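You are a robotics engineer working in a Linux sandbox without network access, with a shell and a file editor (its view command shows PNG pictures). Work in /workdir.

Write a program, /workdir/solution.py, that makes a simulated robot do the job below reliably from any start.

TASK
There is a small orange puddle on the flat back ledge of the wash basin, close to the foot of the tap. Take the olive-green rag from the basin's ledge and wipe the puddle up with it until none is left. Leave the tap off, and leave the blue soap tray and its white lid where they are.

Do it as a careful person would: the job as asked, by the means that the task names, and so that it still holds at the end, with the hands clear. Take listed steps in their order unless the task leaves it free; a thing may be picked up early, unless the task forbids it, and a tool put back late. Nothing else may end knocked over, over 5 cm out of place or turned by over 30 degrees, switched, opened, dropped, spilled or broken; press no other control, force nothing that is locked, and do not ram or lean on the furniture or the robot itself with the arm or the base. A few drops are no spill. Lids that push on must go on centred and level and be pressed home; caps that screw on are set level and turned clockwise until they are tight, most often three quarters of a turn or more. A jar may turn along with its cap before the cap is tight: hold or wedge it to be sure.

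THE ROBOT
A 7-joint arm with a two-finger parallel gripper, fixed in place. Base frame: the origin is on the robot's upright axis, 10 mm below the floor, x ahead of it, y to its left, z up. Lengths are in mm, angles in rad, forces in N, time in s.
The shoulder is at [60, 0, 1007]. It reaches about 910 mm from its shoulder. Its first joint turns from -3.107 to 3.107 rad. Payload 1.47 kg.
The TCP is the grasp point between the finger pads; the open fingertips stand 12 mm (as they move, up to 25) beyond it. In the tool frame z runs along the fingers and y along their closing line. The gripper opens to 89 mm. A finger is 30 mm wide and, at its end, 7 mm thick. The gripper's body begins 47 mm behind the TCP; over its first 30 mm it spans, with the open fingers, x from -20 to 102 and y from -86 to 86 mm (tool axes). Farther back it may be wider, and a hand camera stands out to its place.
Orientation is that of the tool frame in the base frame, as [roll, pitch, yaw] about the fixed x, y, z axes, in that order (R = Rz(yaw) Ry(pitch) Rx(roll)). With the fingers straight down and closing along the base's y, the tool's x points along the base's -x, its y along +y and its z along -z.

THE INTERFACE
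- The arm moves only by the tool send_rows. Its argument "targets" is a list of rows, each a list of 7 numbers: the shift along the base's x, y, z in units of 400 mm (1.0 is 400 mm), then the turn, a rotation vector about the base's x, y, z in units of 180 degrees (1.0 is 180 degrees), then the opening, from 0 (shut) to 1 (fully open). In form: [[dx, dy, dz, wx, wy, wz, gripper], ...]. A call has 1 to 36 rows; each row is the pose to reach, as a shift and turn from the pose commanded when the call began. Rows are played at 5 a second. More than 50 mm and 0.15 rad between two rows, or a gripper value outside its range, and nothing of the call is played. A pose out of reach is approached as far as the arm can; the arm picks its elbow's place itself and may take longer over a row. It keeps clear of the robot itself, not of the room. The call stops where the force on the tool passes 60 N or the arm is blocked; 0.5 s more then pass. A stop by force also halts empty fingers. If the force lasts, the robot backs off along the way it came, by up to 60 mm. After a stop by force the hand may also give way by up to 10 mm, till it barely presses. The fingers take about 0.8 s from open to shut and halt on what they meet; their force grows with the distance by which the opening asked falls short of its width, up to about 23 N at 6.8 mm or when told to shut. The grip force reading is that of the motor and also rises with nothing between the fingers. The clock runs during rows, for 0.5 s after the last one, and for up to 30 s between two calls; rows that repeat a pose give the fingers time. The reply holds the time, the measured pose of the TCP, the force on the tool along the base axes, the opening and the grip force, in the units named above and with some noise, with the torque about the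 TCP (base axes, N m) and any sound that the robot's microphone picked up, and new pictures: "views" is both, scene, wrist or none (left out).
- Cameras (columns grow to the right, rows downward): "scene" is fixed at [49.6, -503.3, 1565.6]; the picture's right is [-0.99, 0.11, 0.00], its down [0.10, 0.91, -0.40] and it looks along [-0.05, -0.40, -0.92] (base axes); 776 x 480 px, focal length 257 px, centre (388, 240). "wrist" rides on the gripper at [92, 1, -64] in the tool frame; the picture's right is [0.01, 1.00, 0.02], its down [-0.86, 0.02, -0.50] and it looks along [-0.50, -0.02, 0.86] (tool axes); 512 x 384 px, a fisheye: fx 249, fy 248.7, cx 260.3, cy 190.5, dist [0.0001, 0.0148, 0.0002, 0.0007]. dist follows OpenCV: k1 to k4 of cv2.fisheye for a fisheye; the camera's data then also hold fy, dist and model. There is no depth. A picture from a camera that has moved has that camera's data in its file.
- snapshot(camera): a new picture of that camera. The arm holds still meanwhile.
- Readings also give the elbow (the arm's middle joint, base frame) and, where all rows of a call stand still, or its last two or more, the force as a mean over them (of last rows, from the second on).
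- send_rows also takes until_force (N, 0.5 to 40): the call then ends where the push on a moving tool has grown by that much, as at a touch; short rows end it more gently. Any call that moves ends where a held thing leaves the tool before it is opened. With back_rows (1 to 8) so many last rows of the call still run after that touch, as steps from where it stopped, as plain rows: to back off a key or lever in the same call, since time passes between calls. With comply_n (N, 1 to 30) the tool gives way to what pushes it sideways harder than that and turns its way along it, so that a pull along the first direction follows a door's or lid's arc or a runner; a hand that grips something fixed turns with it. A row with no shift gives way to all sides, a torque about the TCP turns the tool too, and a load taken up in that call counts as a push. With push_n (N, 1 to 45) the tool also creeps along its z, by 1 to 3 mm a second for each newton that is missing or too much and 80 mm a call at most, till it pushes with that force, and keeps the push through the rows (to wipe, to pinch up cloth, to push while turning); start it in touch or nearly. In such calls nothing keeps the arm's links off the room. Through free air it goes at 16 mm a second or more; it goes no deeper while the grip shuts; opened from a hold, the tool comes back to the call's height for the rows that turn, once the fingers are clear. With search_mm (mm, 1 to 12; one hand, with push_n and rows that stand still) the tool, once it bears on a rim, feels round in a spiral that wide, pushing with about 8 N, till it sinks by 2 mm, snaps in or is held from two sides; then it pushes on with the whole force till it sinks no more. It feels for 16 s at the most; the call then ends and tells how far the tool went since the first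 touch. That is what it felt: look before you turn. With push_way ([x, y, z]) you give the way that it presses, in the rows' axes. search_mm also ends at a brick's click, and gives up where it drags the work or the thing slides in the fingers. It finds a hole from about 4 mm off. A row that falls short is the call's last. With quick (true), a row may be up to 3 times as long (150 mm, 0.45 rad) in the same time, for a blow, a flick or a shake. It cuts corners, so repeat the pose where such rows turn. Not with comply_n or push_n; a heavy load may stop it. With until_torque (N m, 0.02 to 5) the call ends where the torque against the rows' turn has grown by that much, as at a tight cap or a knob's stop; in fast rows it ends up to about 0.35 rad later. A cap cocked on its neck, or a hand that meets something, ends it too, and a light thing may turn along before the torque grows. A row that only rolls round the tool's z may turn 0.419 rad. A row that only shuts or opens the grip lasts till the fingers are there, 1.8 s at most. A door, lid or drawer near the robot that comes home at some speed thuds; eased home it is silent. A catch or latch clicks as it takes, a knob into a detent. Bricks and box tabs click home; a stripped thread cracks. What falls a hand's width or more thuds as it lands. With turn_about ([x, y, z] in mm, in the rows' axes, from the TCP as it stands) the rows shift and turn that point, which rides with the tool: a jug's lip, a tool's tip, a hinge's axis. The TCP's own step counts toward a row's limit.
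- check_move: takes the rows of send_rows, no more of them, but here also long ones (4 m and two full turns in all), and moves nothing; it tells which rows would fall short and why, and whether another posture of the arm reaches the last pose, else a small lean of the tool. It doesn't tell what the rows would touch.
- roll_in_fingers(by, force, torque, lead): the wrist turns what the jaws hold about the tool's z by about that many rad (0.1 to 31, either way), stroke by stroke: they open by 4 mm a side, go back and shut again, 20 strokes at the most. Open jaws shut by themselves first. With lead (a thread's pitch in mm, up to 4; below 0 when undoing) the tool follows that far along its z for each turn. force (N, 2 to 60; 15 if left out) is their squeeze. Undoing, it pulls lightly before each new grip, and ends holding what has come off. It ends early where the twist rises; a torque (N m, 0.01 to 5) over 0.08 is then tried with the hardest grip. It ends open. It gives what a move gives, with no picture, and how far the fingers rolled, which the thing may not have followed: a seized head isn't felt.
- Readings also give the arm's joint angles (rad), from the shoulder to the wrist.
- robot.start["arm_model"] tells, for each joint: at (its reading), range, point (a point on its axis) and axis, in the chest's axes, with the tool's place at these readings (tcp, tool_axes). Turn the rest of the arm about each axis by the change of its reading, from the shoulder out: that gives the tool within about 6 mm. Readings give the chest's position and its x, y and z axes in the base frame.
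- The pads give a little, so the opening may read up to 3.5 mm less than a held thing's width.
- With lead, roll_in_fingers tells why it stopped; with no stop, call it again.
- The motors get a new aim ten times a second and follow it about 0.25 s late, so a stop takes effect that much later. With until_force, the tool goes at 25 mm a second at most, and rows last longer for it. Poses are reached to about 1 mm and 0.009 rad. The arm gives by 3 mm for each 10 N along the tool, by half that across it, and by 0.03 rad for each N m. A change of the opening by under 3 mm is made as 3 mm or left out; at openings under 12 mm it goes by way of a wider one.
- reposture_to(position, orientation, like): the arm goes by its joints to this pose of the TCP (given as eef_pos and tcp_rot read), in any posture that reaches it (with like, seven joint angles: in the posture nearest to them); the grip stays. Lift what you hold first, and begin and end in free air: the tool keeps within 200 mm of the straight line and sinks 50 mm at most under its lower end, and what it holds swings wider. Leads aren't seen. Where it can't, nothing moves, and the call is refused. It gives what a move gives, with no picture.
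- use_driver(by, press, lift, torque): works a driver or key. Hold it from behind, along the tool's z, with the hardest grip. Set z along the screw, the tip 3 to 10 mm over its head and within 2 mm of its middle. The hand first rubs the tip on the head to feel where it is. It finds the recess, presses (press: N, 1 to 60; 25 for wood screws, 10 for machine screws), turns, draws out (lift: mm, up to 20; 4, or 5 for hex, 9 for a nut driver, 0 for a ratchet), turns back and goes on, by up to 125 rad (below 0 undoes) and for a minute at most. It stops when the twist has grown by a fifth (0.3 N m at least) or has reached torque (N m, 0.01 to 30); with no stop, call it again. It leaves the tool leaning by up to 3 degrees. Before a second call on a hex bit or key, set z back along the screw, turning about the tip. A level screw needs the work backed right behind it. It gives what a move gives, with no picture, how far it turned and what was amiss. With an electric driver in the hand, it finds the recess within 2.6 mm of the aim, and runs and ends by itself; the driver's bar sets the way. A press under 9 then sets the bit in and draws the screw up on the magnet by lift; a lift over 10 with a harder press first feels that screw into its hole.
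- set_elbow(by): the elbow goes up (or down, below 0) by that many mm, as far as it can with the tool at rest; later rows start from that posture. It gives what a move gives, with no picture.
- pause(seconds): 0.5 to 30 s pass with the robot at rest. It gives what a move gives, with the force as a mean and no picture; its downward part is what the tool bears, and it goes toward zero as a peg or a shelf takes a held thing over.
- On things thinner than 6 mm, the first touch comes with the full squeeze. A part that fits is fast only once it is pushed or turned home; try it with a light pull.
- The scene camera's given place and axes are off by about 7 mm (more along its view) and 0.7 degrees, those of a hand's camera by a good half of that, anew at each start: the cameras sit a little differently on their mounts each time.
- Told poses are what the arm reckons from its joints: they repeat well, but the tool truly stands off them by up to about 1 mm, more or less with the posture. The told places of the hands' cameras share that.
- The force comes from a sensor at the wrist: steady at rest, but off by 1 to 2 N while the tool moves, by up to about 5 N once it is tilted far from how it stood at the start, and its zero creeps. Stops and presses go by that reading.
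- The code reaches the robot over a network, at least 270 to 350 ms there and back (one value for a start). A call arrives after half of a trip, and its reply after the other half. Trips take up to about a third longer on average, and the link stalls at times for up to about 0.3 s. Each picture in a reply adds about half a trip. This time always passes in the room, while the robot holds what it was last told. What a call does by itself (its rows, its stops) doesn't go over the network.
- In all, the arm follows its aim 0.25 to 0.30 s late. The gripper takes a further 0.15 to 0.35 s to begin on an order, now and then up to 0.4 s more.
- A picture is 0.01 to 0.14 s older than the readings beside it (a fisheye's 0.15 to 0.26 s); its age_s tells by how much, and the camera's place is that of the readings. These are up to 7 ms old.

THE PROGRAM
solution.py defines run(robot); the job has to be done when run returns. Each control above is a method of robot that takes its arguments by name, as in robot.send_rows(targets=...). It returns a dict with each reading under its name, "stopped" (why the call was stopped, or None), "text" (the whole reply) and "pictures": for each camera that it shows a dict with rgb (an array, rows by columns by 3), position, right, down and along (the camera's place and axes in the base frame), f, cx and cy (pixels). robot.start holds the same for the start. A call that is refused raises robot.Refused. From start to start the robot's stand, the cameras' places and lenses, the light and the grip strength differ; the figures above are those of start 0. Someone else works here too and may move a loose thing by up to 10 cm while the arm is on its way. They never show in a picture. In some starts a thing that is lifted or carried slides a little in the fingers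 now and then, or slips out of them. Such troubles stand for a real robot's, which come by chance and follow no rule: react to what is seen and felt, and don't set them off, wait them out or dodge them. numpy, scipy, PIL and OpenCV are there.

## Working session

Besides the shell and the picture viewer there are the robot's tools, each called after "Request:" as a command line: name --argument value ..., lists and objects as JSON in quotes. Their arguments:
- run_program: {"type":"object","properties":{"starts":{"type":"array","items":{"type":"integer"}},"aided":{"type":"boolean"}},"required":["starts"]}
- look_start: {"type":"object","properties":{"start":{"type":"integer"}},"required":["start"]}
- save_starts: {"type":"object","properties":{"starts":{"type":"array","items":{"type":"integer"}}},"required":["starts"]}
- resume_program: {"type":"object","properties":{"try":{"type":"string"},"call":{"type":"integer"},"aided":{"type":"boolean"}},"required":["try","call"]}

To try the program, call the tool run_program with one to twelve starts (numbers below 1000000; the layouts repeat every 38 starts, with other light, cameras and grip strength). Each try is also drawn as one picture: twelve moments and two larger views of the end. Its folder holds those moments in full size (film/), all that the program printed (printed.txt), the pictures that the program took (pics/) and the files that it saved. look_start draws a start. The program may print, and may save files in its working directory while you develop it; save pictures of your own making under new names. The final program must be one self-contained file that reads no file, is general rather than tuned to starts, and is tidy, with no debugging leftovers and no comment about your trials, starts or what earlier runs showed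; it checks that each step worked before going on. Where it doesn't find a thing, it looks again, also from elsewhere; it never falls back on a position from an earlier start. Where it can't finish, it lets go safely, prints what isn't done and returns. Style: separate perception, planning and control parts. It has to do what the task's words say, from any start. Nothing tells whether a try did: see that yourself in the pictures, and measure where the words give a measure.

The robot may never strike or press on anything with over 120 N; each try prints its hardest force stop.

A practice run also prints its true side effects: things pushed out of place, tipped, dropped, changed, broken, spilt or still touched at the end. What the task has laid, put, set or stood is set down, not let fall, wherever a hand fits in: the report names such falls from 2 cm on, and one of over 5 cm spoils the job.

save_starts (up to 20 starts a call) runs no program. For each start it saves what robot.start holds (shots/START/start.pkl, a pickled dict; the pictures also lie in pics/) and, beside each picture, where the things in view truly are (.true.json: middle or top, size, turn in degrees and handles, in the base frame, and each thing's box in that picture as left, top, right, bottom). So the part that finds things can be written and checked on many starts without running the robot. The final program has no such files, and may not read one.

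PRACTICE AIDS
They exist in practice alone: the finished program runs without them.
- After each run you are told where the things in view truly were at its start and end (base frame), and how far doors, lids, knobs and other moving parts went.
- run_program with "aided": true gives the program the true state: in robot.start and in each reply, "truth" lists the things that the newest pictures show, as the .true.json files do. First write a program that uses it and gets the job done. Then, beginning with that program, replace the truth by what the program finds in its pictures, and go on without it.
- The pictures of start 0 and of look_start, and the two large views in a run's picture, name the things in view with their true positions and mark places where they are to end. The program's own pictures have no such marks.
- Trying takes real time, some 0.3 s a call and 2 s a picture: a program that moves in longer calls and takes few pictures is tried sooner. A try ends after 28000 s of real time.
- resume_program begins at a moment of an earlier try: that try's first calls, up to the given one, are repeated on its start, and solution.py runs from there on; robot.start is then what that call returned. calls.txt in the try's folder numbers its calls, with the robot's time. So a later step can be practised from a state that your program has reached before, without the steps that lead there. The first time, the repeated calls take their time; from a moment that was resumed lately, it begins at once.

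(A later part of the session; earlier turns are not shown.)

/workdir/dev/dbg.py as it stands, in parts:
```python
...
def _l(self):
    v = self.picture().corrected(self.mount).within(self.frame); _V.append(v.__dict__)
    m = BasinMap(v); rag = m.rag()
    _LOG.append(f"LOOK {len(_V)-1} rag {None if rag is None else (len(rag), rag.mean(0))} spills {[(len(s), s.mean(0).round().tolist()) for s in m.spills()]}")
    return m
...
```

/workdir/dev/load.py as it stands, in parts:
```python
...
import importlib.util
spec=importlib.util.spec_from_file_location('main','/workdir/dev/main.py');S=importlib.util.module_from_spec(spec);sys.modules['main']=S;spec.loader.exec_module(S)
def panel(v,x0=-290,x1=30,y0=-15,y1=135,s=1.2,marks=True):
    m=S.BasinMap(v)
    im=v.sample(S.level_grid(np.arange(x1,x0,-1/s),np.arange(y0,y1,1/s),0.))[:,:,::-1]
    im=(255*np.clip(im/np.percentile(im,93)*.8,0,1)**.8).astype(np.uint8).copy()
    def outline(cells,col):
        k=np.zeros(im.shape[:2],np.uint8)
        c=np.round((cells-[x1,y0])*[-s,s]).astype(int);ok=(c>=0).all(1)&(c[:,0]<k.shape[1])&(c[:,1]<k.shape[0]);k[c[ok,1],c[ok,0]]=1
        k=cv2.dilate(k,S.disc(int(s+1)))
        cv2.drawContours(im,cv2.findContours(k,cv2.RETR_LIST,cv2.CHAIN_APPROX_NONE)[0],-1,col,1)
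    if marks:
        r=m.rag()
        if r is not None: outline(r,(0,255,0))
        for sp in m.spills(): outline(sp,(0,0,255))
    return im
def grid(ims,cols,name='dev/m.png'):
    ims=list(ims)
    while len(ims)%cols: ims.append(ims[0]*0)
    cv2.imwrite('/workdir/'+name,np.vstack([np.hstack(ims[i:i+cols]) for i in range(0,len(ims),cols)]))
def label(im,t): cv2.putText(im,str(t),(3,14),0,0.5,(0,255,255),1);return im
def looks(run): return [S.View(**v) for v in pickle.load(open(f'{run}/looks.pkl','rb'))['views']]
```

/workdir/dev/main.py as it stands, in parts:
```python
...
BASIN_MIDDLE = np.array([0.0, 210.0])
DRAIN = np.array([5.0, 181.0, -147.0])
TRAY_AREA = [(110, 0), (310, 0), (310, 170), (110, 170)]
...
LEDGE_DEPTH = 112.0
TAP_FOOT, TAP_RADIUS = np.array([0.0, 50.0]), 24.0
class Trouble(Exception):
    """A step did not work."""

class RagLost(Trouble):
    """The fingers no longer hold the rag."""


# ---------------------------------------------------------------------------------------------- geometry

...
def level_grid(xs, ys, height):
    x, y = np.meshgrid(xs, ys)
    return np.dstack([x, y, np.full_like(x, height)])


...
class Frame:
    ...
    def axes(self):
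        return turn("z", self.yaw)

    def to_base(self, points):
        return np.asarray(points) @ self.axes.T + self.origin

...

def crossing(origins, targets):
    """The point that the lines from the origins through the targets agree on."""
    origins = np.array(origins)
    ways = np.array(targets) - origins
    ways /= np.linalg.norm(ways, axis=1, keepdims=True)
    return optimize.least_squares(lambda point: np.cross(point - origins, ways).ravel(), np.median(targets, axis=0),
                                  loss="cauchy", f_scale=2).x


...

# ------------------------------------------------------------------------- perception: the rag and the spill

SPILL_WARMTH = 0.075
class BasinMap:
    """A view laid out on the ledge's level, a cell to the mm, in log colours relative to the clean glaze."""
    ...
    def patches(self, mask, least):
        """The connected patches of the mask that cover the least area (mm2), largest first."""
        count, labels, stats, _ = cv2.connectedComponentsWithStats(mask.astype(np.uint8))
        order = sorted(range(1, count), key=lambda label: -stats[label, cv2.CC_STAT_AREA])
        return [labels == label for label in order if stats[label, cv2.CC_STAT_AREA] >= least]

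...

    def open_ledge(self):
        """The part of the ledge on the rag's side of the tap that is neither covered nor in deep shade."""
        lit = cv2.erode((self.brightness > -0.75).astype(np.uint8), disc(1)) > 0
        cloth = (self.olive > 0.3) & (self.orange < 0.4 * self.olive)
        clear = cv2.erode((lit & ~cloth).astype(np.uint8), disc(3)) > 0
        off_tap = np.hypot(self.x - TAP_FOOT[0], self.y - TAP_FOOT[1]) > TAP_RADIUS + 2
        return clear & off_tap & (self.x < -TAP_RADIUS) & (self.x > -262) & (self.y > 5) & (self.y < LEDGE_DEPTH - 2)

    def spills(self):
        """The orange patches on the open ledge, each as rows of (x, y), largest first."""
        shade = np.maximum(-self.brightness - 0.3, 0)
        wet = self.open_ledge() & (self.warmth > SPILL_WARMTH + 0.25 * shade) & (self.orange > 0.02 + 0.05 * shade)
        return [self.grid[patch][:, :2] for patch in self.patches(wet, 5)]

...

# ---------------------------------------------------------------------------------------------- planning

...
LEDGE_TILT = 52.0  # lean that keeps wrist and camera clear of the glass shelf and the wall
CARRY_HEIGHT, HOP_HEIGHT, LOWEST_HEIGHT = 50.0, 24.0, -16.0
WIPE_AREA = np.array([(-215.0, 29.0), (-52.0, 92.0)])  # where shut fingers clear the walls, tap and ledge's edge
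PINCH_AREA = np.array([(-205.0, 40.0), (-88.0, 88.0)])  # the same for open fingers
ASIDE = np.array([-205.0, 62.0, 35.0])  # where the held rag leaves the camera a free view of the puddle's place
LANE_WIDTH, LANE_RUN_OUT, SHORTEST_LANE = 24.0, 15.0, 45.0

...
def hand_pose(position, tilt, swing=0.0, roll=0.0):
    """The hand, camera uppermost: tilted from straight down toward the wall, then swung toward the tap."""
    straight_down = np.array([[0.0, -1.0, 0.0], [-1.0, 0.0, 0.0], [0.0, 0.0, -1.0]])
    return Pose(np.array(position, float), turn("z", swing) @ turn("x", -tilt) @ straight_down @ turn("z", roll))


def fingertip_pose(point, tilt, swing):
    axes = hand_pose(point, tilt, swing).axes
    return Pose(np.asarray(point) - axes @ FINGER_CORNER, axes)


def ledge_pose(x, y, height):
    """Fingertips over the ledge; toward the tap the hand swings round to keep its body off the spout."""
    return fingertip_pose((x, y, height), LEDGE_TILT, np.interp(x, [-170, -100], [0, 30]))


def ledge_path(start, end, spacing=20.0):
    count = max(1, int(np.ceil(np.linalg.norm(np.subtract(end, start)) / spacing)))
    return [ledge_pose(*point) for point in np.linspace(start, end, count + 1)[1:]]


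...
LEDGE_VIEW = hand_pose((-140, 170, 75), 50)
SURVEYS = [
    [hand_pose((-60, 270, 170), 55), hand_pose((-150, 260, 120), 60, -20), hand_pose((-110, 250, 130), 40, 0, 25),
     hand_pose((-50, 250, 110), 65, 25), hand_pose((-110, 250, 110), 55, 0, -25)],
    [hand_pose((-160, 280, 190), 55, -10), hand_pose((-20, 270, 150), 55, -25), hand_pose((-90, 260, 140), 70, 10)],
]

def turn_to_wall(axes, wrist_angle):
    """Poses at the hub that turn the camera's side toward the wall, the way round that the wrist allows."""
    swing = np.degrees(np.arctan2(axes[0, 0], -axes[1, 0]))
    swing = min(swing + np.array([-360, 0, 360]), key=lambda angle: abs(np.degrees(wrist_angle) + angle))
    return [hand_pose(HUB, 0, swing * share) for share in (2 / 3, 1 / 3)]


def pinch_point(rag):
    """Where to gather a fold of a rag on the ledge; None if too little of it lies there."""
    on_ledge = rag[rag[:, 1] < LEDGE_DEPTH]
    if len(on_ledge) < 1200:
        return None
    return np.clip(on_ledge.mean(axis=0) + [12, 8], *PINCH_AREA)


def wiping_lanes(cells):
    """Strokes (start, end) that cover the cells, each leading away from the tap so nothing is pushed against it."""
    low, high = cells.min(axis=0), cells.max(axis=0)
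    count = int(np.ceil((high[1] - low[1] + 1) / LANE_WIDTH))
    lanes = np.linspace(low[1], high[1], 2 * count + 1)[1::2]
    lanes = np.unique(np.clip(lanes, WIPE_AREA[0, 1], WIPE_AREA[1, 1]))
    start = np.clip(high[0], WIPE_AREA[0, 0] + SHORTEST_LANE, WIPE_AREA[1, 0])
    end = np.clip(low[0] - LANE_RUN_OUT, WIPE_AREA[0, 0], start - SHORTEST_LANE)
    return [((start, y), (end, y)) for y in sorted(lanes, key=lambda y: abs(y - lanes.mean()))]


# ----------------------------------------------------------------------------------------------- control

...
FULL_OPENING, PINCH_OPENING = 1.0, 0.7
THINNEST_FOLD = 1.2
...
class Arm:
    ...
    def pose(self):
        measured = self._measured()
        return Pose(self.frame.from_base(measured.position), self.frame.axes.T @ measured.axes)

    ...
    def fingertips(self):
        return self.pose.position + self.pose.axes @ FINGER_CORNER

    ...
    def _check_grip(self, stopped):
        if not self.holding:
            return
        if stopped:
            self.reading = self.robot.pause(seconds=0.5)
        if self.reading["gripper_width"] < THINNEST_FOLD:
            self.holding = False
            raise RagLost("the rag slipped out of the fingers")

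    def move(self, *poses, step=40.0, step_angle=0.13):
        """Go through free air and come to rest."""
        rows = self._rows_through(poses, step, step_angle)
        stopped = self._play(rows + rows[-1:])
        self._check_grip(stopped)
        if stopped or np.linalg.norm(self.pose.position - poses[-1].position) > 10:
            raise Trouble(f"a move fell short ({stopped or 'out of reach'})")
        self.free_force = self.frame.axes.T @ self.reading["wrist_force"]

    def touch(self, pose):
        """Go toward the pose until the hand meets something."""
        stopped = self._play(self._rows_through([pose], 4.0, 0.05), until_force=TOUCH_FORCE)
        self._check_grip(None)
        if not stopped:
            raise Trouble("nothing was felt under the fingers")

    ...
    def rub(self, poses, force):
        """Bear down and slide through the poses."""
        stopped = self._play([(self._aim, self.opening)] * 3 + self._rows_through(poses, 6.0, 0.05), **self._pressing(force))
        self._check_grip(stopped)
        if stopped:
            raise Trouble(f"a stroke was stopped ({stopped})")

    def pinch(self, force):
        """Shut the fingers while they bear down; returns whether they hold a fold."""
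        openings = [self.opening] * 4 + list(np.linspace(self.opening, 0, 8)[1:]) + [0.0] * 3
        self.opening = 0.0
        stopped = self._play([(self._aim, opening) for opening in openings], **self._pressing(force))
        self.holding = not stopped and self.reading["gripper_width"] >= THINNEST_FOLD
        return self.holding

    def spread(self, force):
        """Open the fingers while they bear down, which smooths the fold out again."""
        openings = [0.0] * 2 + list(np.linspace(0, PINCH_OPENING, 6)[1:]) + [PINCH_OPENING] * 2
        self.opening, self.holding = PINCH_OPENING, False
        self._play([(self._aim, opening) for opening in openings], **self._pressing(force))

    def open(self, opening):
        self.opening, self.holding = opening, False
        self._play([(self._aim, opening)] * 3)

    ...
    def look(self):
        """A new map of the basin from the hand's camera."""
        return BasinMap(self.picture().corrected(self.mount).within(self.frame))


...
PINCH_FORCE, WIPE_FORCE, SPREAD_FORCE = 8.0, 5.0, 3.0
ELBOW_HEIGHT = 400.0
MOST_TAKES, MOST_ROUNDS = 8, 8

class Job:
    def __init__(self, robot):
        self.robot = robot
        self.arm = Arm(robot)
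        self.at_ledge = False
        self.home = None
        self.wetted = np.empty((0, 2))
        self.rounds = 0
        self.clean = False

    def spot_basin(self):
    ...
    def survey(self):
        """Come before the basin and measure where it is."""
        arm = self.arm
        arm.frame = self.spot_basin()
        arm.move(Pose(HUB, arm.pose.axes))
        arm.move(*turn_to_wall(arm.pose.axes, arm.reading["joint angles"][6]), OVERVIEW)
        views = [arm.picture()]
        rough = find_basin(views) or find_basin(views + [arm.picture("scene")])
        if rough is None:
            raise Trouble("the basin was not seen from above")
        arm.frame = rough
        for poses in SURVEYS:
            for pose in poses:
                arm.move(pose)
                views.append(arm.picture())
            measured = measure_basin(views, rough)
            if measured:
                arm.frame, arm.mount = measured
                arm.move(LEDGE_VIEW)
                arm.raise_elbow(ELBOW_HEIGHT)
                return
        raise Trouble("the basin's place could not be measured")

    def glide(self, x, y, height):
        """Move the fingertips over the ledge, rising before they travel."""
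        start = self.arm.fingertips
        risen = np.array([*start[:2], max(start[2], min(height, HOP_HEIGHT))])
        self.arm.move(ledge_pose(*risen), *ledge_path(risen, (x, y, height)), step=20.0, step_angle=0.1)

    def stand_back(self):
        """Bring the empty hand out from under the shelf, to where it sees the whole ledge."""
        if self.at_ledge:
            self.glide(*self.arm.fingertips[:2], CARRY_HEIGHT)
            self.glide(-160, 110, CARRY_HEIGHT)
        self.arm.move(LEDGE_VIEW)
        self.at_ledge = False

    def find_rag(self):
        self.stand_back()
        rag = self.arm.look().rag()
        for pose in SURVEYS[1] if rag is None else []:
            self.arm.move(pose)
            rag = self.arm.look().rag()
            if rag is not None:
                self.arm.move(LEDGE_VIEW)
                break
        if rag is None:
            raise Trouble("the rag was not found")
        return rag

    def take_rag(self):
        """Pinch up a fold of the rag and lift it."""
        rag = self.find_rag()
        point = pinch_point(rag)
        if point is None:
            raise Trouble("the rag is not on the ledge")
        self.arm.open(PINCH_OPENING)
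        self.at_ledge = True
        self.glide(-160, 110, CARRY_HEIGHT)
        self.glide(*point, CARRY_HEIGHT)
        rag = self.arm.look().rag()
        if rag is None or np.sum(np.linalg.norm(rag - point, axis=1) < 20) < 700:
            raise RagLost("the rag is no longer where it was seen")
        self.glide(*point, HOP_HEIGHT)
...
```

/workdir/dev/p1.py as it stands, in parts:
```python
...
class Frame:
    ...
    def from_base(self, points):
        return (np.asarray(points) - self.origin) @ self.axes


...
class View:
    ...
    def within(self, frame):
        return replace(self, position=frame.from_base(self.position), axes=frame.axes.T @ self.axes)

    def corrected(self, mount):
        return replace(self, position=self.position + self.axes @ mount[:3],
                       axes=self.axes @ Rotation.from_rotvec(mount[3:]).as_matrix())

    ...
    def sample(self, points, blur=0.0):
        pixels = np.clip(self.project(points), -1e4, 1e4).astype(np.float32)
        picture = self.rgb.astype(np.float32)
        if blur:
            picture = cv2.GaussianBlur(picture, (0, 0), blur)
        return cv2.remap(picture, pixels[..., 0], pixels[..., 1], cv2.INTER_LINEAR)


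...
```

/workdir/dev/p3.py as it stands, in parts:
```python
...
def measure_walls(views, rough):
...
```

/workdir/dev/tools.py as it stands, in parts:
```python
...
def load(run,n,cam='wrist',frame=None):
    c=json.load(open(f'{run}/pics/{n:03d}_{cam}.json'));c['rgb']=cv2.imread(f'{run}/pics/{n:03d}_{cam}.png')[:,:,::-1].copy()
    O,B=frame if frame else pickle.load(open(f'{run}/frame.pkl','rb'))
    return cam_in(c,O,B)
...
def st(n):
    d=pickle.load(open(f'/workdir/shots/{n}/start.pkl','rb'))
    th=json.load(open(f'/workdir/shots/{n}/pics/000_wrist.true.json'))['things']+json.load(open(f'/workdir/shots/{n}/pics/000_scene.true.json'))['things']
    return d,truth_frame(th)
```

```bash
cd /workdir; cat >> dev/load.py <<'E'
def ragtruth(s):
    th=json.load(open(f'/workdir/shots/{s}/pics/000_wrist.true.json'))['things']+json.load(open(f'/workdir/shots/{s}/pics/000_scene.true.json'))['things']
    return st(s)[1][0]
def survey(run):
    d=pickle.load(open(f'{run}/looks.pkl','rb'));vs,r=d['surveys'][-1]
    F=S.Frame(**d['frame'])
    return [S.View(**v) for v in vs],S.Frame(**r),F,d['mount']
E
cat > dev/t.py <<'E'
from load import *
for s in [21, 2, 3, 6, 7, 14, 15, 16, 17, 18, 19, 22]:
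    vs,r,F,m=survey(f'runs/011_start{s}')
    print(s,F.from_base(ragtruth(s)).round(1),F.from_base(r.origin).round(),round(r.yaw-F.yaw,1),m[:3].round(1),(m[3:]*1000).round(1))
vs,r,F,m=survey(f'runs/011_start21')
fr,m=S.measure_walls(vs,r)
ims=[]
ticks=np.arange(-70.,70.1)
for v in vs:
    v=v.corrected(m).within(fr);g=S.DRAIN+S.level_grid(ticks,ticks,0.)
    im=v.sample(g);level=np.log(im[...,2]+5)
    _, depth, _, (c, rr) = cv2.minMaxLoc(cv2.GaussianBlur(level, (0, 0), 22) - cv2.GaussianBlur(level, (0, 0), 9))
    im=im[...,::-1].astype(np.uint8).copy();cv2.circle(im,(c,rr),3,(0,0,255));ims.append(label(cv2.resize(im,None,fx=1.5,fy=1.5),'%.2f'%depth))
grid(ims,6)
E
python3 dev/t.py
```

```text
21 [-192.6   50.8    8.2] [ 15.  -5. -12.] 0.9 [ 2.  -3.  -2.2] [ 0.6  4.4 -3.5]
2 [-191.8   49.5    6.5] [ -0.  -0. -13.] -0.8 [ 0.  -0.9 -0.3] [ 9.2 -0.2  3.1]
3 [-193.3   50.3    7.8] [ 10.  -7. -21.] -0.5 [ 1.5  2.6 -3.1] [6.1 2.4 4. ]
6 [-190.    49.3   12.4] [18.  5. -3.] 2.4 [ 6.1 -1.6 -1.9] [-3.1 -2.1 -5.5]
7 [-191.3   49.3    6.2] [ 10.  -2. -14.] -1.4 [ 1.9 -0.6  1.8] [-1.  -5.3 -2.9]
14 [-194.2   46.8    8.5] [ 3.  6. -5.] -0.6 [-3.6  0.4  0.2] [9.  0.2 3.6]
15 [-191.6   49.4   10. ] [12.  5.  8.] 1.0 [2.7 0.5 4.8] [-0.1 -0.7 -1.5]
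16 [-192.4   50.7    8.5] [11. -6.  1.] 0.5 [-1.5  4.9 -0.4] [-2.9  2.7  5.3]
17 [-192.1   49.9    8.8] [ 19. -13.  -2.] 1.3 [6.1 0.1 4.3] [-7.8 -0.4  3.6]
18 [-193.    49.7    8.6] [ 10.  -7. -12.] -0.1 [ 6.6  1.2 -5.6] [-7.4  5.6 12.9]
19 [-193.7   49.9    6.3] [ 20.  -8. -11.] 2.8 [ 3.4 -0.4  4.3] [-1.6 -0.2 -1.5]
22 [-191.6   48.3    4.3] [  7. -10. -15.] 0.8 [ 3.3  1.1 -0.1] [-1.9 -1.5 -2.2]
```

View /workdir/dev/m.png

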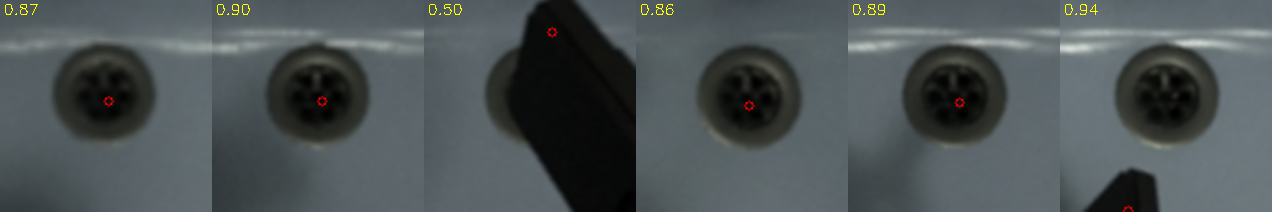

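```bash
cd /workdir; cat > dev/t.py <<'E'
from load import *
import time
def agree(views,h,xs,ys):
    g=S.level_grid(xs,ys,h);P=[]
    for v in views:
        l=np.log(v.sample(g)+4);w=l[...,0]-l[...,2]
        d=(cv2.GaussianBlur(w,(0,0),1.5)-cv2.GaussianBlur(w,(0,0),6)).ravel()
        P.append(d/(np.linalg.norm(d)+1e-9))
    P=np.array(P);C=P@P.T
    return C[np.triu_indices(len(P),1)].mean()
hs=np.arange(-60,61.)
for s in [21, 2, 3, 6, 7, 14, 15, 16, 17, 18, 19, 22]:
    vs,r,F,m=survey(f'runs/011_start{s}')
    vs=[v.corrected(m).within(F) for v in vs];z=F.from_base(ragtruth(s))[2]
    out=[];t=time.time()
    for xs,ys in[(np.arange(-112.,-28),np.arange(12.,108)),(np.arange(-150.,-28),np.arange(12.,108)),(np.arange(-260.,-28),np.arange(12.,125))]:
        sc=np.array([agree(vs,h,xs,ys) for h in hs]);k=sc.argmax()
        out.append('%5.1f sc %.2f riv %.2f |'%(z-hs[k],sc[k],sc[abs(hs-hs[k])>15].max()))
    print(s,'drain %.1f'%z,*out,round(time.time()-t,1))
E
python3 dev/t.py
```

```text
21 drain 8.2   6.2 sc 0.98 riv 0.75 |   5.2 sc 0.97 riv 0.63 |   3.2 sc 0.95 riv 0.66 | 2.8
2 drain 6.5   5.5 sc 0.98 riv 0.75 |   4.5 sc 0.97 riv 0.62 |   3.5 sc 0.93 riv 0.62 | 2.8
3 drain 7.8   6.8 sc 0.99 riv 0.75 |   4.8 sc 0.98 riv 0.61 |   3.8 sc 0.95 riv 0.63 | 2.6
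6 drain 12.4   7.4 sc 0.98 riv 0.77 |   6.4 sc 0.97 riv 0.64 |   4.4 sc 0.94 riv 0.64 | 2.6
7 drain 6.2   4.2 sc 0.98 riv 0.66 |   3.2 sc 0.97 riv 0.53 |   2.2 sc 0.91 riv 0.56 | 2.5
14 drain 8.5   4.5 sc 0.98 riv 0.74 |   3.5 sc 0.97 riv 0.61 |   1.5 sc 0.93 riv 0.62 | 2.7
15 drain 10.0   5.0 sc 0.99 riv 0.78 |   3.0 sc 0.97 riv 0.63 |   2.0 sc 0.95 riv 0.69 | 2.5
16 drain 8.5   6.5 sc 0.96 riv 0.77 |   6.5 sc 0.94 riv 0.66 |   4.5 sc 0.88 riv 0.63 | 2.8
17 drain 8.8   6.8 sc 0.98 riv 0.77 |   4.8 sc 0.96 riv 0.63 |   3.8 sc 0.92 riv 0.66 | 2.5
18 drain 8.6   5.6 sc 0.96 riv 0.77 |   4.6 sc 0.95 riv 0.65 |   3.6 sc 0.86 riv 0.65 | 2.8
19 drain 6.3   6.3 sc 0.98 riv 0.78 |   4.3 sc 0.97 riv 0.62 |   3.3 sc 0.95 riv 0.65 | 2.6
22 drain 4.3   5.3 sc 0.98 riv 0.76 |   3.3 sc 0.96 riv 0.59 |   2.3 sc 0.94 riv 0.65 | 2.7
```

```bash
cd /workdir; cat >> dev/load.py <<'E'
def zoom(v,x0=-150,x1=-10,y0=-5,y1=120,s=2.5,z=0.):
    im=v.sample(S.level_grid(np.arange(x1,x0,-1/s),np.arange(y0,y1,1/s),z))
    l=np.log(cv2.GaussianBlur(im,(0,0),s*.7)+4);ok=l[...,2]>np.percentile(l[...,2],90)-.15
    l-=np.median(l[ok],0)
    a=np.clip(200+l[...,::-1]*500,0,255).astype(np.uint8)
    w=cv2.applyColorMap(np.clip((l[...,0]-l[...,2]+.02)/.14*255,0,255).astype(np.uint8),cv2.COLORMAP_TURBO)
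    return np.vstack([a,w]).copy()
E
cat > dev/t.py <<'E'
from load import *
a=looks('runs/010_start10');b=looks('runs/010_start0')
grid([zoom(v,z=8.,s=2.2) for v in[a[3],a[4],a[5],b[4]]],4)
E
python3 dev/t.py
```

```text
(no output)
```

View /workdir/dev/m.png

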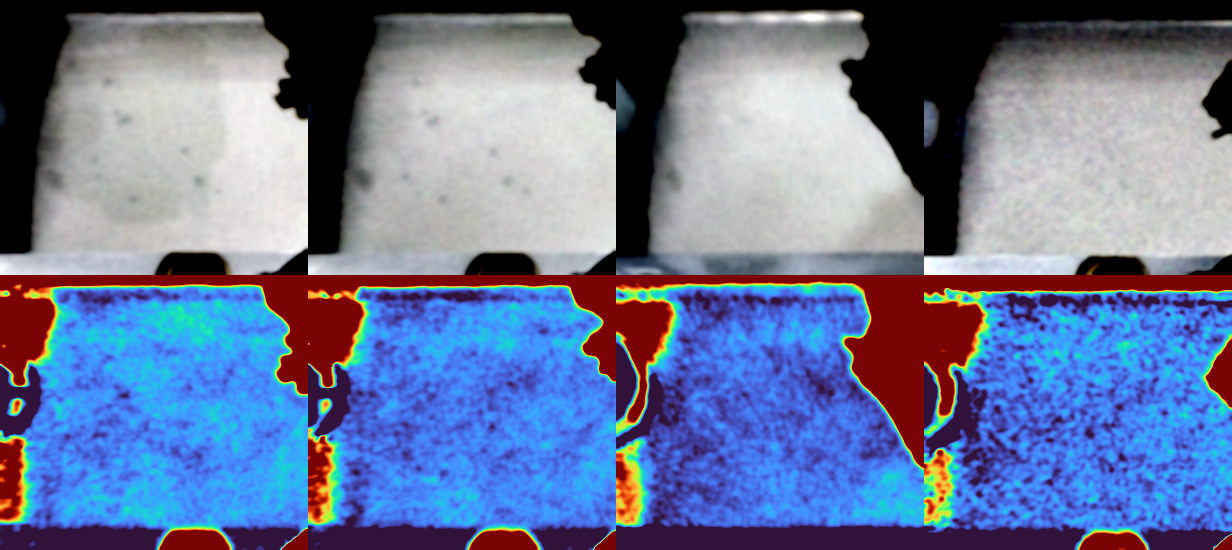

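```bash
cd /workdir; cat > dev/t.py <<'E'
from load import *
a=looks('runs/010_start10')
def z2(v):
    im=v.sample(S.level_grid(np.arange(0,-70,-1/4),np.arange(30,120,1/4),8.))[...,0]
    l=np.log(im+4);l-=np.percentile(l,95)
    return cv2.cvtColor(np.clip(240+l*400,0,255).astype(np.uint8),cv2.COLOR_GRAY2BGR)
grid([z2(a[i]) for i in(0,2,3,5)],4)
E
python3 dev/t.py
```

```text
(no output)
```

View /workdir/dev/m.png

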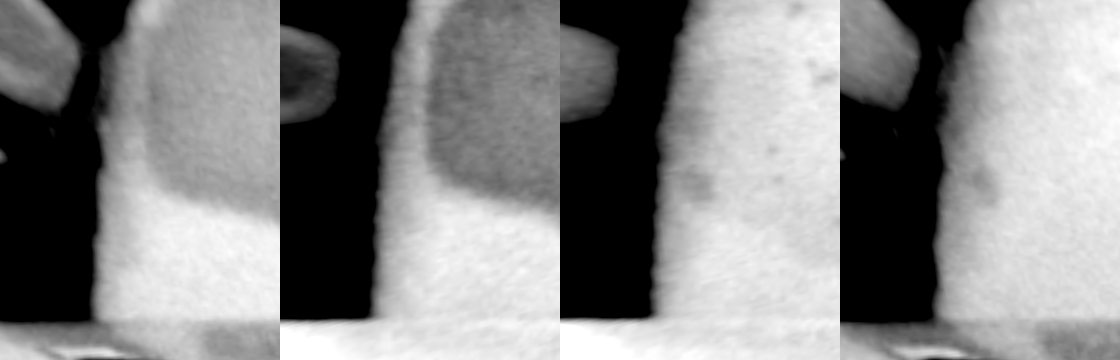

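```bash
cd /workdir; python3 - <<'E'
s=open('dev/main.py').read()
a=s.index('def crossing(');b=s.index('# ------------------------------------------------------------------------- perception: the rag and the spill')
s=s[:a]+'''def measure_ledge(views):
    """The height at which the views agree on the colours of the ledge beside the tap, or None."""
    def agreement(height):
        grid = level_grid(np.arange(-150.0, -TAP_RADIUS - 4), np.arange(12.0, LEDGE_DEPTH - 4), height)
        patterns = []
        for view in views:
            level = np.log(view.sample(grid) + 4)
            tint = level[..., 0] - level[..., 2]
            pattern = (cv2.GaussianBlur(tint, (0, 0), 1.5) - cv2.GaussianBlur(tint, (0, 0), 6)).ravel()
            patterns.append(pattern / (np.linalg.norm(pattern) + 1e-9))
        return np.mean([a @ b for a, b in combinations(patterns, 2)])

    score, height = max((agreement(height), height) for height in np.arange(-70.0, 71.0))
    return height if score > 0.6 and abs(height) < 70 else None


def shows_drain(view):
    """Whether the dark disc of the drain is seen where it should be."""
    ticks = np.arange(-52.0, 53.0, 2.0)
    around = level_grid(ticks, ticks, 0.0)
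    radius, level = np.linalg.norm(around, axis=-1), view.sample(DRAIN + around)[..., 2]
    return np.percentile(level[radius < 28], 85) < 0.75 * np.percentile(level[(radius > 42) & (radius < 52)], 20)


def measure_basin(views, rough):
    """The exact basin frame and the camera's mount error, or None if walls, ledge and drain don't agree."""
    walls = measure_walls(views, rough)
    if walls is None:
        return None
    frame, mount = walls
    views = [view.corrected(mount) for view in views]
    height = measure_ledge([view.within(frame) for view in views])
    if height is None:
        return None
    frame = Frame(frame.origin + [0, 0, height], frame.yaw)
    return (frame, mount) if sum(shows_drain(view.within(frame)) for view in views) >= 2 else None


'''+s[b:]
s=s.replace("DRAIN = np.array([5.0, 181.0, -147.0])","DRAIN = np.array([5.0, 181.0, -150.0])")
open('dev/main.py','w').write(s)
E
cat > dev/t.py <<'E'
from load import *
ims=[]
for s in [21, 2, 3, 6, 7, 14, 15, 16, 17, 18, 19, 22]:
    vs,r,F,m=survey(f'runs/011_start{s}')
    F,m=S.measure_basin(vs,r)
    o=[]
    for d in[(0,0,0),(5,0,0),(-5,0,0),(0,5,0),(0,-5,0),(12,0,0),(-12,0,0),(0,12,0),(0,-12,0),(20,0,0),(-20,0,0)]:
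        G=S.Frame(F.to_base(d),F.yaw);o.append(int(sum(S.shows_drain(v.corrected(m).within(G)) for v in vs)))
    print(s,F.from_base(ragtruth(s)).round(1),o)
    t=np.arange(-52.,53);im=vs[1].corrected(m).within(F).sample(S.DRAIN+S.level_grid(t,t,0.))[...,::-1].astype(np.uint8).copy()
    cv2.circle(im,(52,52),28,(0,0,255));cv2.circle(im,(52,52),42,(0,255,0));ims.append(im)
grid(ims,12)
E
python3 dev/t.py
```

```text
21 [-192.6   50.8    5. ] [5, 5, 5, 5, 5, 1, 4, 0, 5, 0, 0]
2 [-191.8   49.5    4. ] [5, 5, 5, 5, 5, 1, 3, 0, 5, 0, 0]
3 [-193.3   50.3    5. ] [5, 5, 5, 5, 5, 0, 5, 0, 5, 0, 0]
6 [-190.    49.3    6. ] [5, 5, 5, 5, 5, 1, 3, 0, 5, 0, 0]
7 [-191.3   49.3    3. ] [5, 5, 5, 5, 5, 1, 5, 0, 5, 0, 0]
14 [-194.2   46.8    3. ] [5, 5, 5, 3, 5, 0, 5, 0, 5, 0, 0]
15 [-191.6   49.4    3. ] [5, 5, 5, 5, 5, 0, 4, 0, 5, 0, 0]
16 [-192.4   50.7    6. ] [5, 5, 5, 5, 5, 2, 2, 0, 5, 0, 0]
17 [-192.1   49.9    5. ] [5, 5, 5, 5, 5, 0, 4, 0, 5, 0, 0]
18 [-193.    49.7    4. ] [5, 5, 5, 4, 5, 0, 5, 0, 5, 0, 0]
19 [-193.7   49.9    4. ] [5, 5, 5, 4, 5, 0, 5, 0, 5, 0, 0]
22 [-191.6   48.3    4. ] [5, 5, 5, 5, 5, 1, 3, 0, 5, 0, 0]
```

View /workdir/dev/m.png

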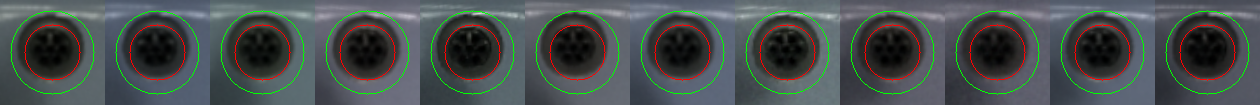

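```bash
cd /workdir; sed -i 's/DRAIN = np.array(\[5.0, 181.0, -150.0\])/DRAIN = np.array([3.5, 177.0, -150.0])/' dev/main.py
cat dev/main.py dev/dbg.py > solution.py; cat >> solution.py <<'E'
def _do(self):
    self.survey(); arm=self.arm
    arm.open(0.0); arm.open(0.0); print('empty', arm.reading['gripper_width'], arm.reading['finger_force'])
    self.glide(-160,110,50); self.glide(-90,70,30)
    for swing in (30,42):
        for y in (29,50,75,95):
            arm.move(fingertip_pose((-62,y,6),52,swing),step=20)
            try: arm.touch(fingertip_pose((-15,y,6),52,swing))
            except Trouble as e: print(e)
            r=arm.reading;F=arm.frame.axes.T@r['wrist_force'];M=arm.frame.axes.T@r['moment']
            print(swing,y,'tip',arm.fingertips,'F',F,'M',(M*1000), 'arm',arm.pose.axes.T@np.cross(F,M*1000)/(F@F))
            arm.move(fingertip_pose((-62,y,6),52,swing),step=20)
        arm.move(fingertip_pose((-55,40,6),52,swing),step=20)
        try: arm.touch(fingertip_pose((-55,0,6),52,swing))
        except Trouble as e: print(e)
        r=arm.reading;F=arm.frame.axes.T@r['wrist_force'];M=arm.frame.axes.T@r['moment']
        print(swing,'wall tip',arm.fingertips,'F',F,'M',(M*1000), 'arm',arm.pose.axes.T@np.cross(F,M*1000)/(F@F))
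        arm.move(fingertip_pose((-62,40,6),52,swing),step=20)
Job.do=_do
E
```

```text
(no output)
```

Request:
run_program --starts '[3]' --aided true

```text
start 3: the program ran to its end; ended at 100 s after 48 calls; force stops 0; side effects: none; picture: runs/012_start3/film.png
truly, at the start (base frame, mm): wiping rag middle [222.0, -755.0, 849.0], its own corners [[310.0, -729.0, 863.0], [210.0, -839.0, 865.0], [207.0, -835.0, 859.0], [307.0, -730.0, 865.0]], 48% lying open; basin tap middle [348.0, -609.0, 952.0], turned to 0.0 degrees (shut 0.0, open 90.0); soap case lid middle [388.0, -535.0, 858.0], turned 176.0 degrees; soap case middle [464.0, -428.0, 854.0], turned -90.0 degrees
truly, at the end (base frame, mm): wiping rag middle [222.0, -755.0, 849.0], its own corners [[310.0, -729.0, 863.0], [210.0, -839.0, 865.0], [207.0, -835.0, 859.0], [307.0, -730.0, 865.0]], 48% lying open; basin tap middle [348.0, -609.0, 952.0], turned to 0.0 degrees (shut 0.0, open 90.0); soap case lid middle [388.0, -535.0, 858.0], turned 176.0 degrees; soap case middle [464.0, -428.0, 854.0], turned -90.0 degrees
truly, parts that move: basin tap turns from 0 (shut) to 90 (open) degrees: 0 at the start, 0 to 0 on the way, 0 at the end
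empty 0.0 17.3
30 29 tip [-39.5  28.8   6.6] F [-0.5 -0.   0.4] M [ 10.7 -57.3  50. ] arm [ 33.4 -79.7 -72.2]
30 50 tip [-38.5  51.    6.6] F [-0.3 -0.3  0.1] M [ 13.3 -15.   30. ] arm [ -7.1   2.6 -85.3]
30 75 tip [-37.7  75.    6. ] F [-0.4 -0.3 -0.3] M [-16.7 -41.5  30. ] arm [-22.7  33.2 -76.6]
30 95 tip [-36.6  94.7   6.4] F [-0.2 -0.2  0.2] M [34.9 -9.2 10. ] arm [ 16.5 -34.4 -91.5]
30 wall tip [-54.4  18.6   5.6] F [-0.1  0.4 -0.9] M [ -9.2 -34.9  40. ] arm [ -4.9   5.7 -19.1]
42 29 tip [-28.   29.1   5.8] F [-0.7 -0.7 -0.7] M [-15.  -13.3  10. ] arm [-10.9   0.6 -11.8]
42 50 tip [-36.7  49.7   6.4] F [-0.5 -0.7 -0.2] M [  0.   0. -20.] arm [12.5 -4.3 15.9]
42 75 tip [-31.6  76.1   5.8] F [-0.6  0.5  0. ] M [ 6.6 -7.5 20. ] arm [ -0.5 -24.6  -3.2]
42 95 tip [-24.   95.9   6.5] F [ 0.1 -0.2 -0.3] M [-7.5 -6.6 10. ] arm [-28.8  14.1 -14.1]
42 wall tip [-53.9  17.2   6. ] F [ 0.3  0.7 -0.6] M [ 0.  0. 10.] arm [ 4.6 -3.2  5.9]
```

```bash
cd /workdir; python3 - <<'E'
s=open('dev/main.py').read()

s=s.replace('''CARRY_HEIGHT, HOP_HEIGHT, LOWEST_HEIGHT = 50.0, 24.0, -16.0
WIPE_AREA = np.array([(-215.0, 29.0), (-52.0, 92.0)])  # where shut fingers clear the walls, tap and ledge's edge
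PINCH_AREA = np.array([(-205.0, 40.0), (-88.0, 88.0)])  # the same for open fingers
''','''CARRY_HEIGHT, HOP_HEIGHT, LOWEST_HEIGHT = 46.0, 24.0, -22.0
WIPE_AREA = np.array([(-215.0, 29.0), (-39.0, 92.0)])  # where shut fingers clear the walls, spout and ledge's edge
PINCH_AREA = np.array([(-205.0, 40.0), (-88.0, 88.0)])  # the same for open fingers
TAP_BERTH = TAP_RADIUS + 22.0
''')
s=s.replace("np.interp(x, [-170, -100], [0, 30])","np.interp(x, [-170, -100, -50], [0, 30, 42])")
a=s.index('def wiping_lanes');b=s.index('# ----------------------------------------------------------------------------------------------- control')
s=s[:a]+'''def short_of_tap(x, y):
    """The point, drawn back along the ledge as far as the fingers need to clear the tap's foot."""
    berth = np.sqrt(max(TAP_BERTH ** 2 - (y - TAP_FOOT[1]) ** 2, 0.0))
    return min(x, TAP_FOOT[0] - berth), y


def lane_strokes(cells):
    """Strokes along the ledge that cover the cells; they lead away from the tap, so nothing is pushed against it."""
    low, high = cells.min(axis=0), cells.max(axis=0)
    count = int(np.ceil((high[1] - low[1] + 1) / LANE_WIDTH))
    lanes = np.unique(np.clip(np.linspace(low[1], high[1], 2 * count + 1)[1::2], *WIPE_AREA[:, 1]))
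    start = np.clip(high[0], WIPE_AREA[0, 0] + SHORTEST_LANE, WIPE_AREA[1, 0])
    end = np.clip(low[0] - LANE_RUN_OUT, WIPE_AREA[0, 0], start - SHORTEST_LANE)
    return [[short_of_tap(start, y), (end, y)] for y in sorted(lanes, key=lambda y: abs(y - lanes.mean()))]


def border_strokes(cells):
    """Two strokes that run across the ledge on the cells' tap side and then out along their front and back."""
    (end, back), (start, front) = np.clip([cells.min(axis=0) - [LANE_RUN_OUT, 0], cells.max(axis=0)], *WIPE_AREA)
    across = [short_of_tap(start, y) for y in np.linspace(back, front, 6)]
    return [across + [(end, front)], across[::-1] + [(end, back)]]


'''+s[b:]

s=s.replace('''def ledge_path(start, end, spacing=20.0):
    count = max(1, int(np.ceil(np.linalg.norm(np.subtract(end, start)) / spacing)))
    return [ledge_pose(*point) for point in np.linspace(start, end, count + 1)[1:]]
''','''def ledge_path(points, spacing=20.0):
    """Poses from the first of these fingertip points through the others."""
    poses = []
    for start, end in zip(points, points[1:]):
        count = max(1, int(np.ceil(np.linalg.norm(np.subtract(end, start)) / spacing)))
        poses += [ledge_pose(*point) for point in np.linspace(start, end, count + 1)[1:]]
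    return poses
''')

a=s.index('    def glide(self')
s=s[:a]+'''    def glide(self, x, y, height):
        """Move the fingertips over the ledge, rising before they travel."""
        start = self.arm.fingertips
        risen = (*start[:2], max(start[2], HOP_HEIGHT))
        self.arm.move(*ledge_path([start, risen, (x, y, height)]), step=20.0, step_angle=0.1)

    def stand_back(self):
        """Bring the empty hand out from under the shelf, to where it sees the whole ledge."""
        if self.at_ledge:
            self.glide(*self.arm.fingertips[:2], CARRY_HEIGHT)
            self.glide(*LEDGE_GATE)
        self.arm.move(LEDGE_VIEW)
        self.at_ledge = False

    def look_round(self):
        """Maps of the basin: from before the ledge, then from elsewhere for as long as more are asked for."""
        self.stand_back()
        yield self.arm.look()
        for pose in OTHER_VIEWS:
            self.arm.move(pose)
            yield self.arm.look()

    def find_rag(self):
        for seen in self.look_round():
            rag = seen.rag()
            if rag is not None:
                return rag
        raise Trouble("the rag was not found")

    def take_rag(self):
        """Pinch up a fold of the rag and lift it."""
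        rag = self.find_rag()
        point = pinch_point(rag)
        if point is None:
            raise Trouble("the rag is not on the ledge")
        self.stand_back()
        self.arm.open(PINCH_OPENING)
        self.at_ledge = True
        self.glide(*LEDGE_GATE)
        self.glide(*point, CARRY_HEIGHT)
        self.glide(*point, HOP_HEIGHT)
        if not self.arm.look().has_rag_at(point):
            raise Trouble("the rag is no longer where it was seen")
        self.arm.touch(ledge_pose(*point, LOWEST_HEIGHT))
        self.arm.pinch(PINCH_FORCE)
        if self.home is None:
            self.home = rag.mean(axis=0)
        self.rest_point = np.clip(self.home + point - rag.mean(axis=0), *PINCH_AREA)
        self.glide(*point, CARRY_HEIGHT)

    def stroke(self, points):
        self.glide(*points[0], HOP_HEIGHT)
        self.arm.touch(ledge_pose(*points[0], LOWEST_HEIGHT))
        height = self.arm.fingertips[2]
        self.arm.rub(ledge_path([(x, y, height) for x, y in points], 6.0), WIPE_FORCE)

    def wipe(self):
        """Wipe what is seen until a look finds nothing, and go round the whole wetted place once more."""
        polished = False
        while self.rounds < MOST_ROUNDS:
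            self.glide(*ASIDE)
            spill = self.arm.look().spill()
            self.wetted = np.vstack([self.wetted, spill])
            if not len(spill) and (polished or not len(self.wetted)):
                return
            self.rounds += 1
            for points in lane_strokes(spill) if len(spill) else border_strokes(self.wetted) + lane_strokes(self.wetted)[:1]:
                self.stroke(points)
            polished = not len(spill)

    def let_go(self):
        """Lay a held rag down at its place; open fingers that have lost it where there is room for them."""
        if self.arm.holding:
            self.glide(*self.rest_point, HOP_HEIGHT)
            self.arm.touch(ledge_pose(*self.rest_point, LOWEST_HEIGHT))
            self.arm.spread(SPREAD_FORCE)
        elif not self.arm.opening:
            self.glide(*np.clip(self.arm.fingertips[:2], *PINCH_AREA), HOP_HEIGHT)
            self.arm.open(PINCH_OPENING)

    def inspect(self):
        """With the hand clear: the wetted place has to be in view and clean, and the rag at its place."""
        self.stand_back()
        seen = self.arm.look()
        self.wetted = np.vstack([self.wetted, seen.spill()])
        if not len(self.wetted):
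            raise Trouble("no puddle was found")
        if len(seen.spill()):
            raise Trouble("some of the puddle is left")
        rag = seen.rag()
        if rag is None or np.linalg.norm(rag.mean(axis=0) - self.home) > HOME_TOLERANCE:
            raise Trouble("the rag is not back at its place")

    def do(self):
        self.survey()
        for attempts_left in range(MOST_ATTEMPTS)[::-1]:
            try:
                if not self.arm.holding:
                    self.let_go()
                    self.take_rag()
                self.wipe()
                self.let_go()
                return self.inspect()
            except Trouble as trouble:
                if not attempts_left:
                    raise
                print(f"{trouble}; trying again")

    def withdraw(self):
        for step in (self.let_go, self.let_go, self.stand_back) if self.at_ledge else ():
            try:
                step()
            except (Trouble, self.robot.Refused) as trouble:
                print(f"while withdrawing: {trouble}")


def run(robot):
    job = Job(robot)
    try:
        job.do()
        print("Done: the puddle is wiped up and the rag is back on the ledge.")
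    except (Trouble, robot.Refused) as trouble:
        job.withdraw()
        print(f"Not done: {trouble}.")
'''
s=s.replace("MOST_TAKES, MOST_ROUNDS = 8, 8","HOME_TOLERANCE = 35.0\nMOST_ATTEMPTS, MOST_ROUNDS = 8, 10")
s=s.replace("        self.home = None\n","        self.home = self.rest_point = None\n").replace("        self.clean = False\n","")
s=s.replace('''        self.holding = not stopped and self.reading["gripper_width"] >= THINNEST_FOLD
        return self.holding
''','''        self.holding = not stopped and self.reading["gripper_width"] >= THINNEST_FOLD
        if not self.holding:
            raise Trouble("the fingers caught no fold")
''').replace('''"""Shut the fingers while they bear down; returns whether they hold a fold."""''','''"""Shut the fingers while they bear down, which gathers a fold between them."""''')
s=s.replace('''

class RagLost(Trouble):
    """The fingers no longer hold the rag."""
''','').replace("raise RagLost(","raise Trouble(")
a=s.index('    def spills(self)');b=s.index('# ---------------------------------------------------------------------------------------------- planning')
s=s[:a]+'''    def spill(self):
        """The orange cells of the open ledge, as rows of (x, y); shadows look warm too, so they need more colour."""
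        shade = np.maximum(-self.brightness - 0.3, 0)
        wet = self.open_ledge() & (self.warmth > SPILL_WARMTH + 0.25 * shade) & (self.orange > 0.02 + 0.05 * shade)
        return np.vstack([np.empty((0, 2))] + [self.grid[patch][:, :2] for patch in self.patches(wet, 5)])


'''+s[b:]
s=s.replace('''    def open_ledge(self):''','''    def has_rag_at(self, point):
        rag = self.rag()
        return rag is not None and np.sum(np.linalg.norm(rag - point, axis=1) < 20) > 700

    def open_ledge(self):''')
s=s.replace("LANE_WIDTH, LANE_RUN_OUT","LEDGE_GATE = np.array([-160.0, 110.0, CARRY_HEIGHT])  # where the hand passes in under the shelf\nLANE_WIDTH, LANE_RUN_OUT",1)
a=s.index('SURVEYS = [');b=s.index('def turn_to_wall')
s=s[:a]+'''SURVEY_VIEWS = [hand_pose((-60, 270, 170), 55), hand_pose((-150, 260, 120), 60, -20),
                hand_pose((-110, 250, 130), 40, 0, 25), hand_pose((-50, 250, 110), 65, 25),
                hand_pose((-110, 250, 110), 55, 0, -25)]
OTHER_VIEWS = [hand_pose((-160, 280, 190), 55, -10), hand_pose((-20, 270, 150), 55, -25),
               hand_pose((-90, 260, 140), 70, 10)]


'''+s[b:]
s=s.replace("for poses in SURVEYS:","for poses in (SURVEY_VIEWS, OTHER_VIEWS):")
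open('dev/main.py','w').write(s)

d=open('dev/dbg.py').read()
d=d.replace("spills {[(len(s), s.mean(0).round().tolist()) for s in m.spills()]}","spill {[(len(s), s.min(0).tolist(), s.max(0).tolist()) for s in [m.spill()] if len(s)]}")
open('dev/dbg.py','w').write(d)
l=open('dev/load.py').read().replace("for sp in m.spills(): outline(sp,(0,0,255))","outline(m.spill(),(0,0,255))")
open('dev/load.py','w').write(l)
E
python3 -m pyflakes dev/main.py; python3 -c "
import sys;sys.path.insert(0,'dev')
from load import *
v=looks('runs/011_start3')[0];m=S.BasinMap(v);print(np.round(S.lane_strokes(m.spill())));print(np.round(S.border_strokes(m.spill())).tolist())
"; cat dev/main.py dev/dbg.py > solution.py
```

```text
[[[ -46.   56.]
  [-121.   56.]]

 [[ -43.   33.]
  [-121.   33.]]

 [[ -39.   79.]
  [-121.   79.]]]
[[[-41.0, 29.0], [-45.0, 41.0], [-46.0, 53.0], [-43.0, 66.0], [-39.0, 78.0], [-39.0, 90.0], [-121.0, 90.0]], [[-39.0, 90.0], [-39.0, 78.0], [-43.0, 66.0], [-46.0, 53.0], [-45.0, 41.0], [-41.0, 29.0], [-121.0, 29.0]]]
python3.13: No module named pyflakes
```

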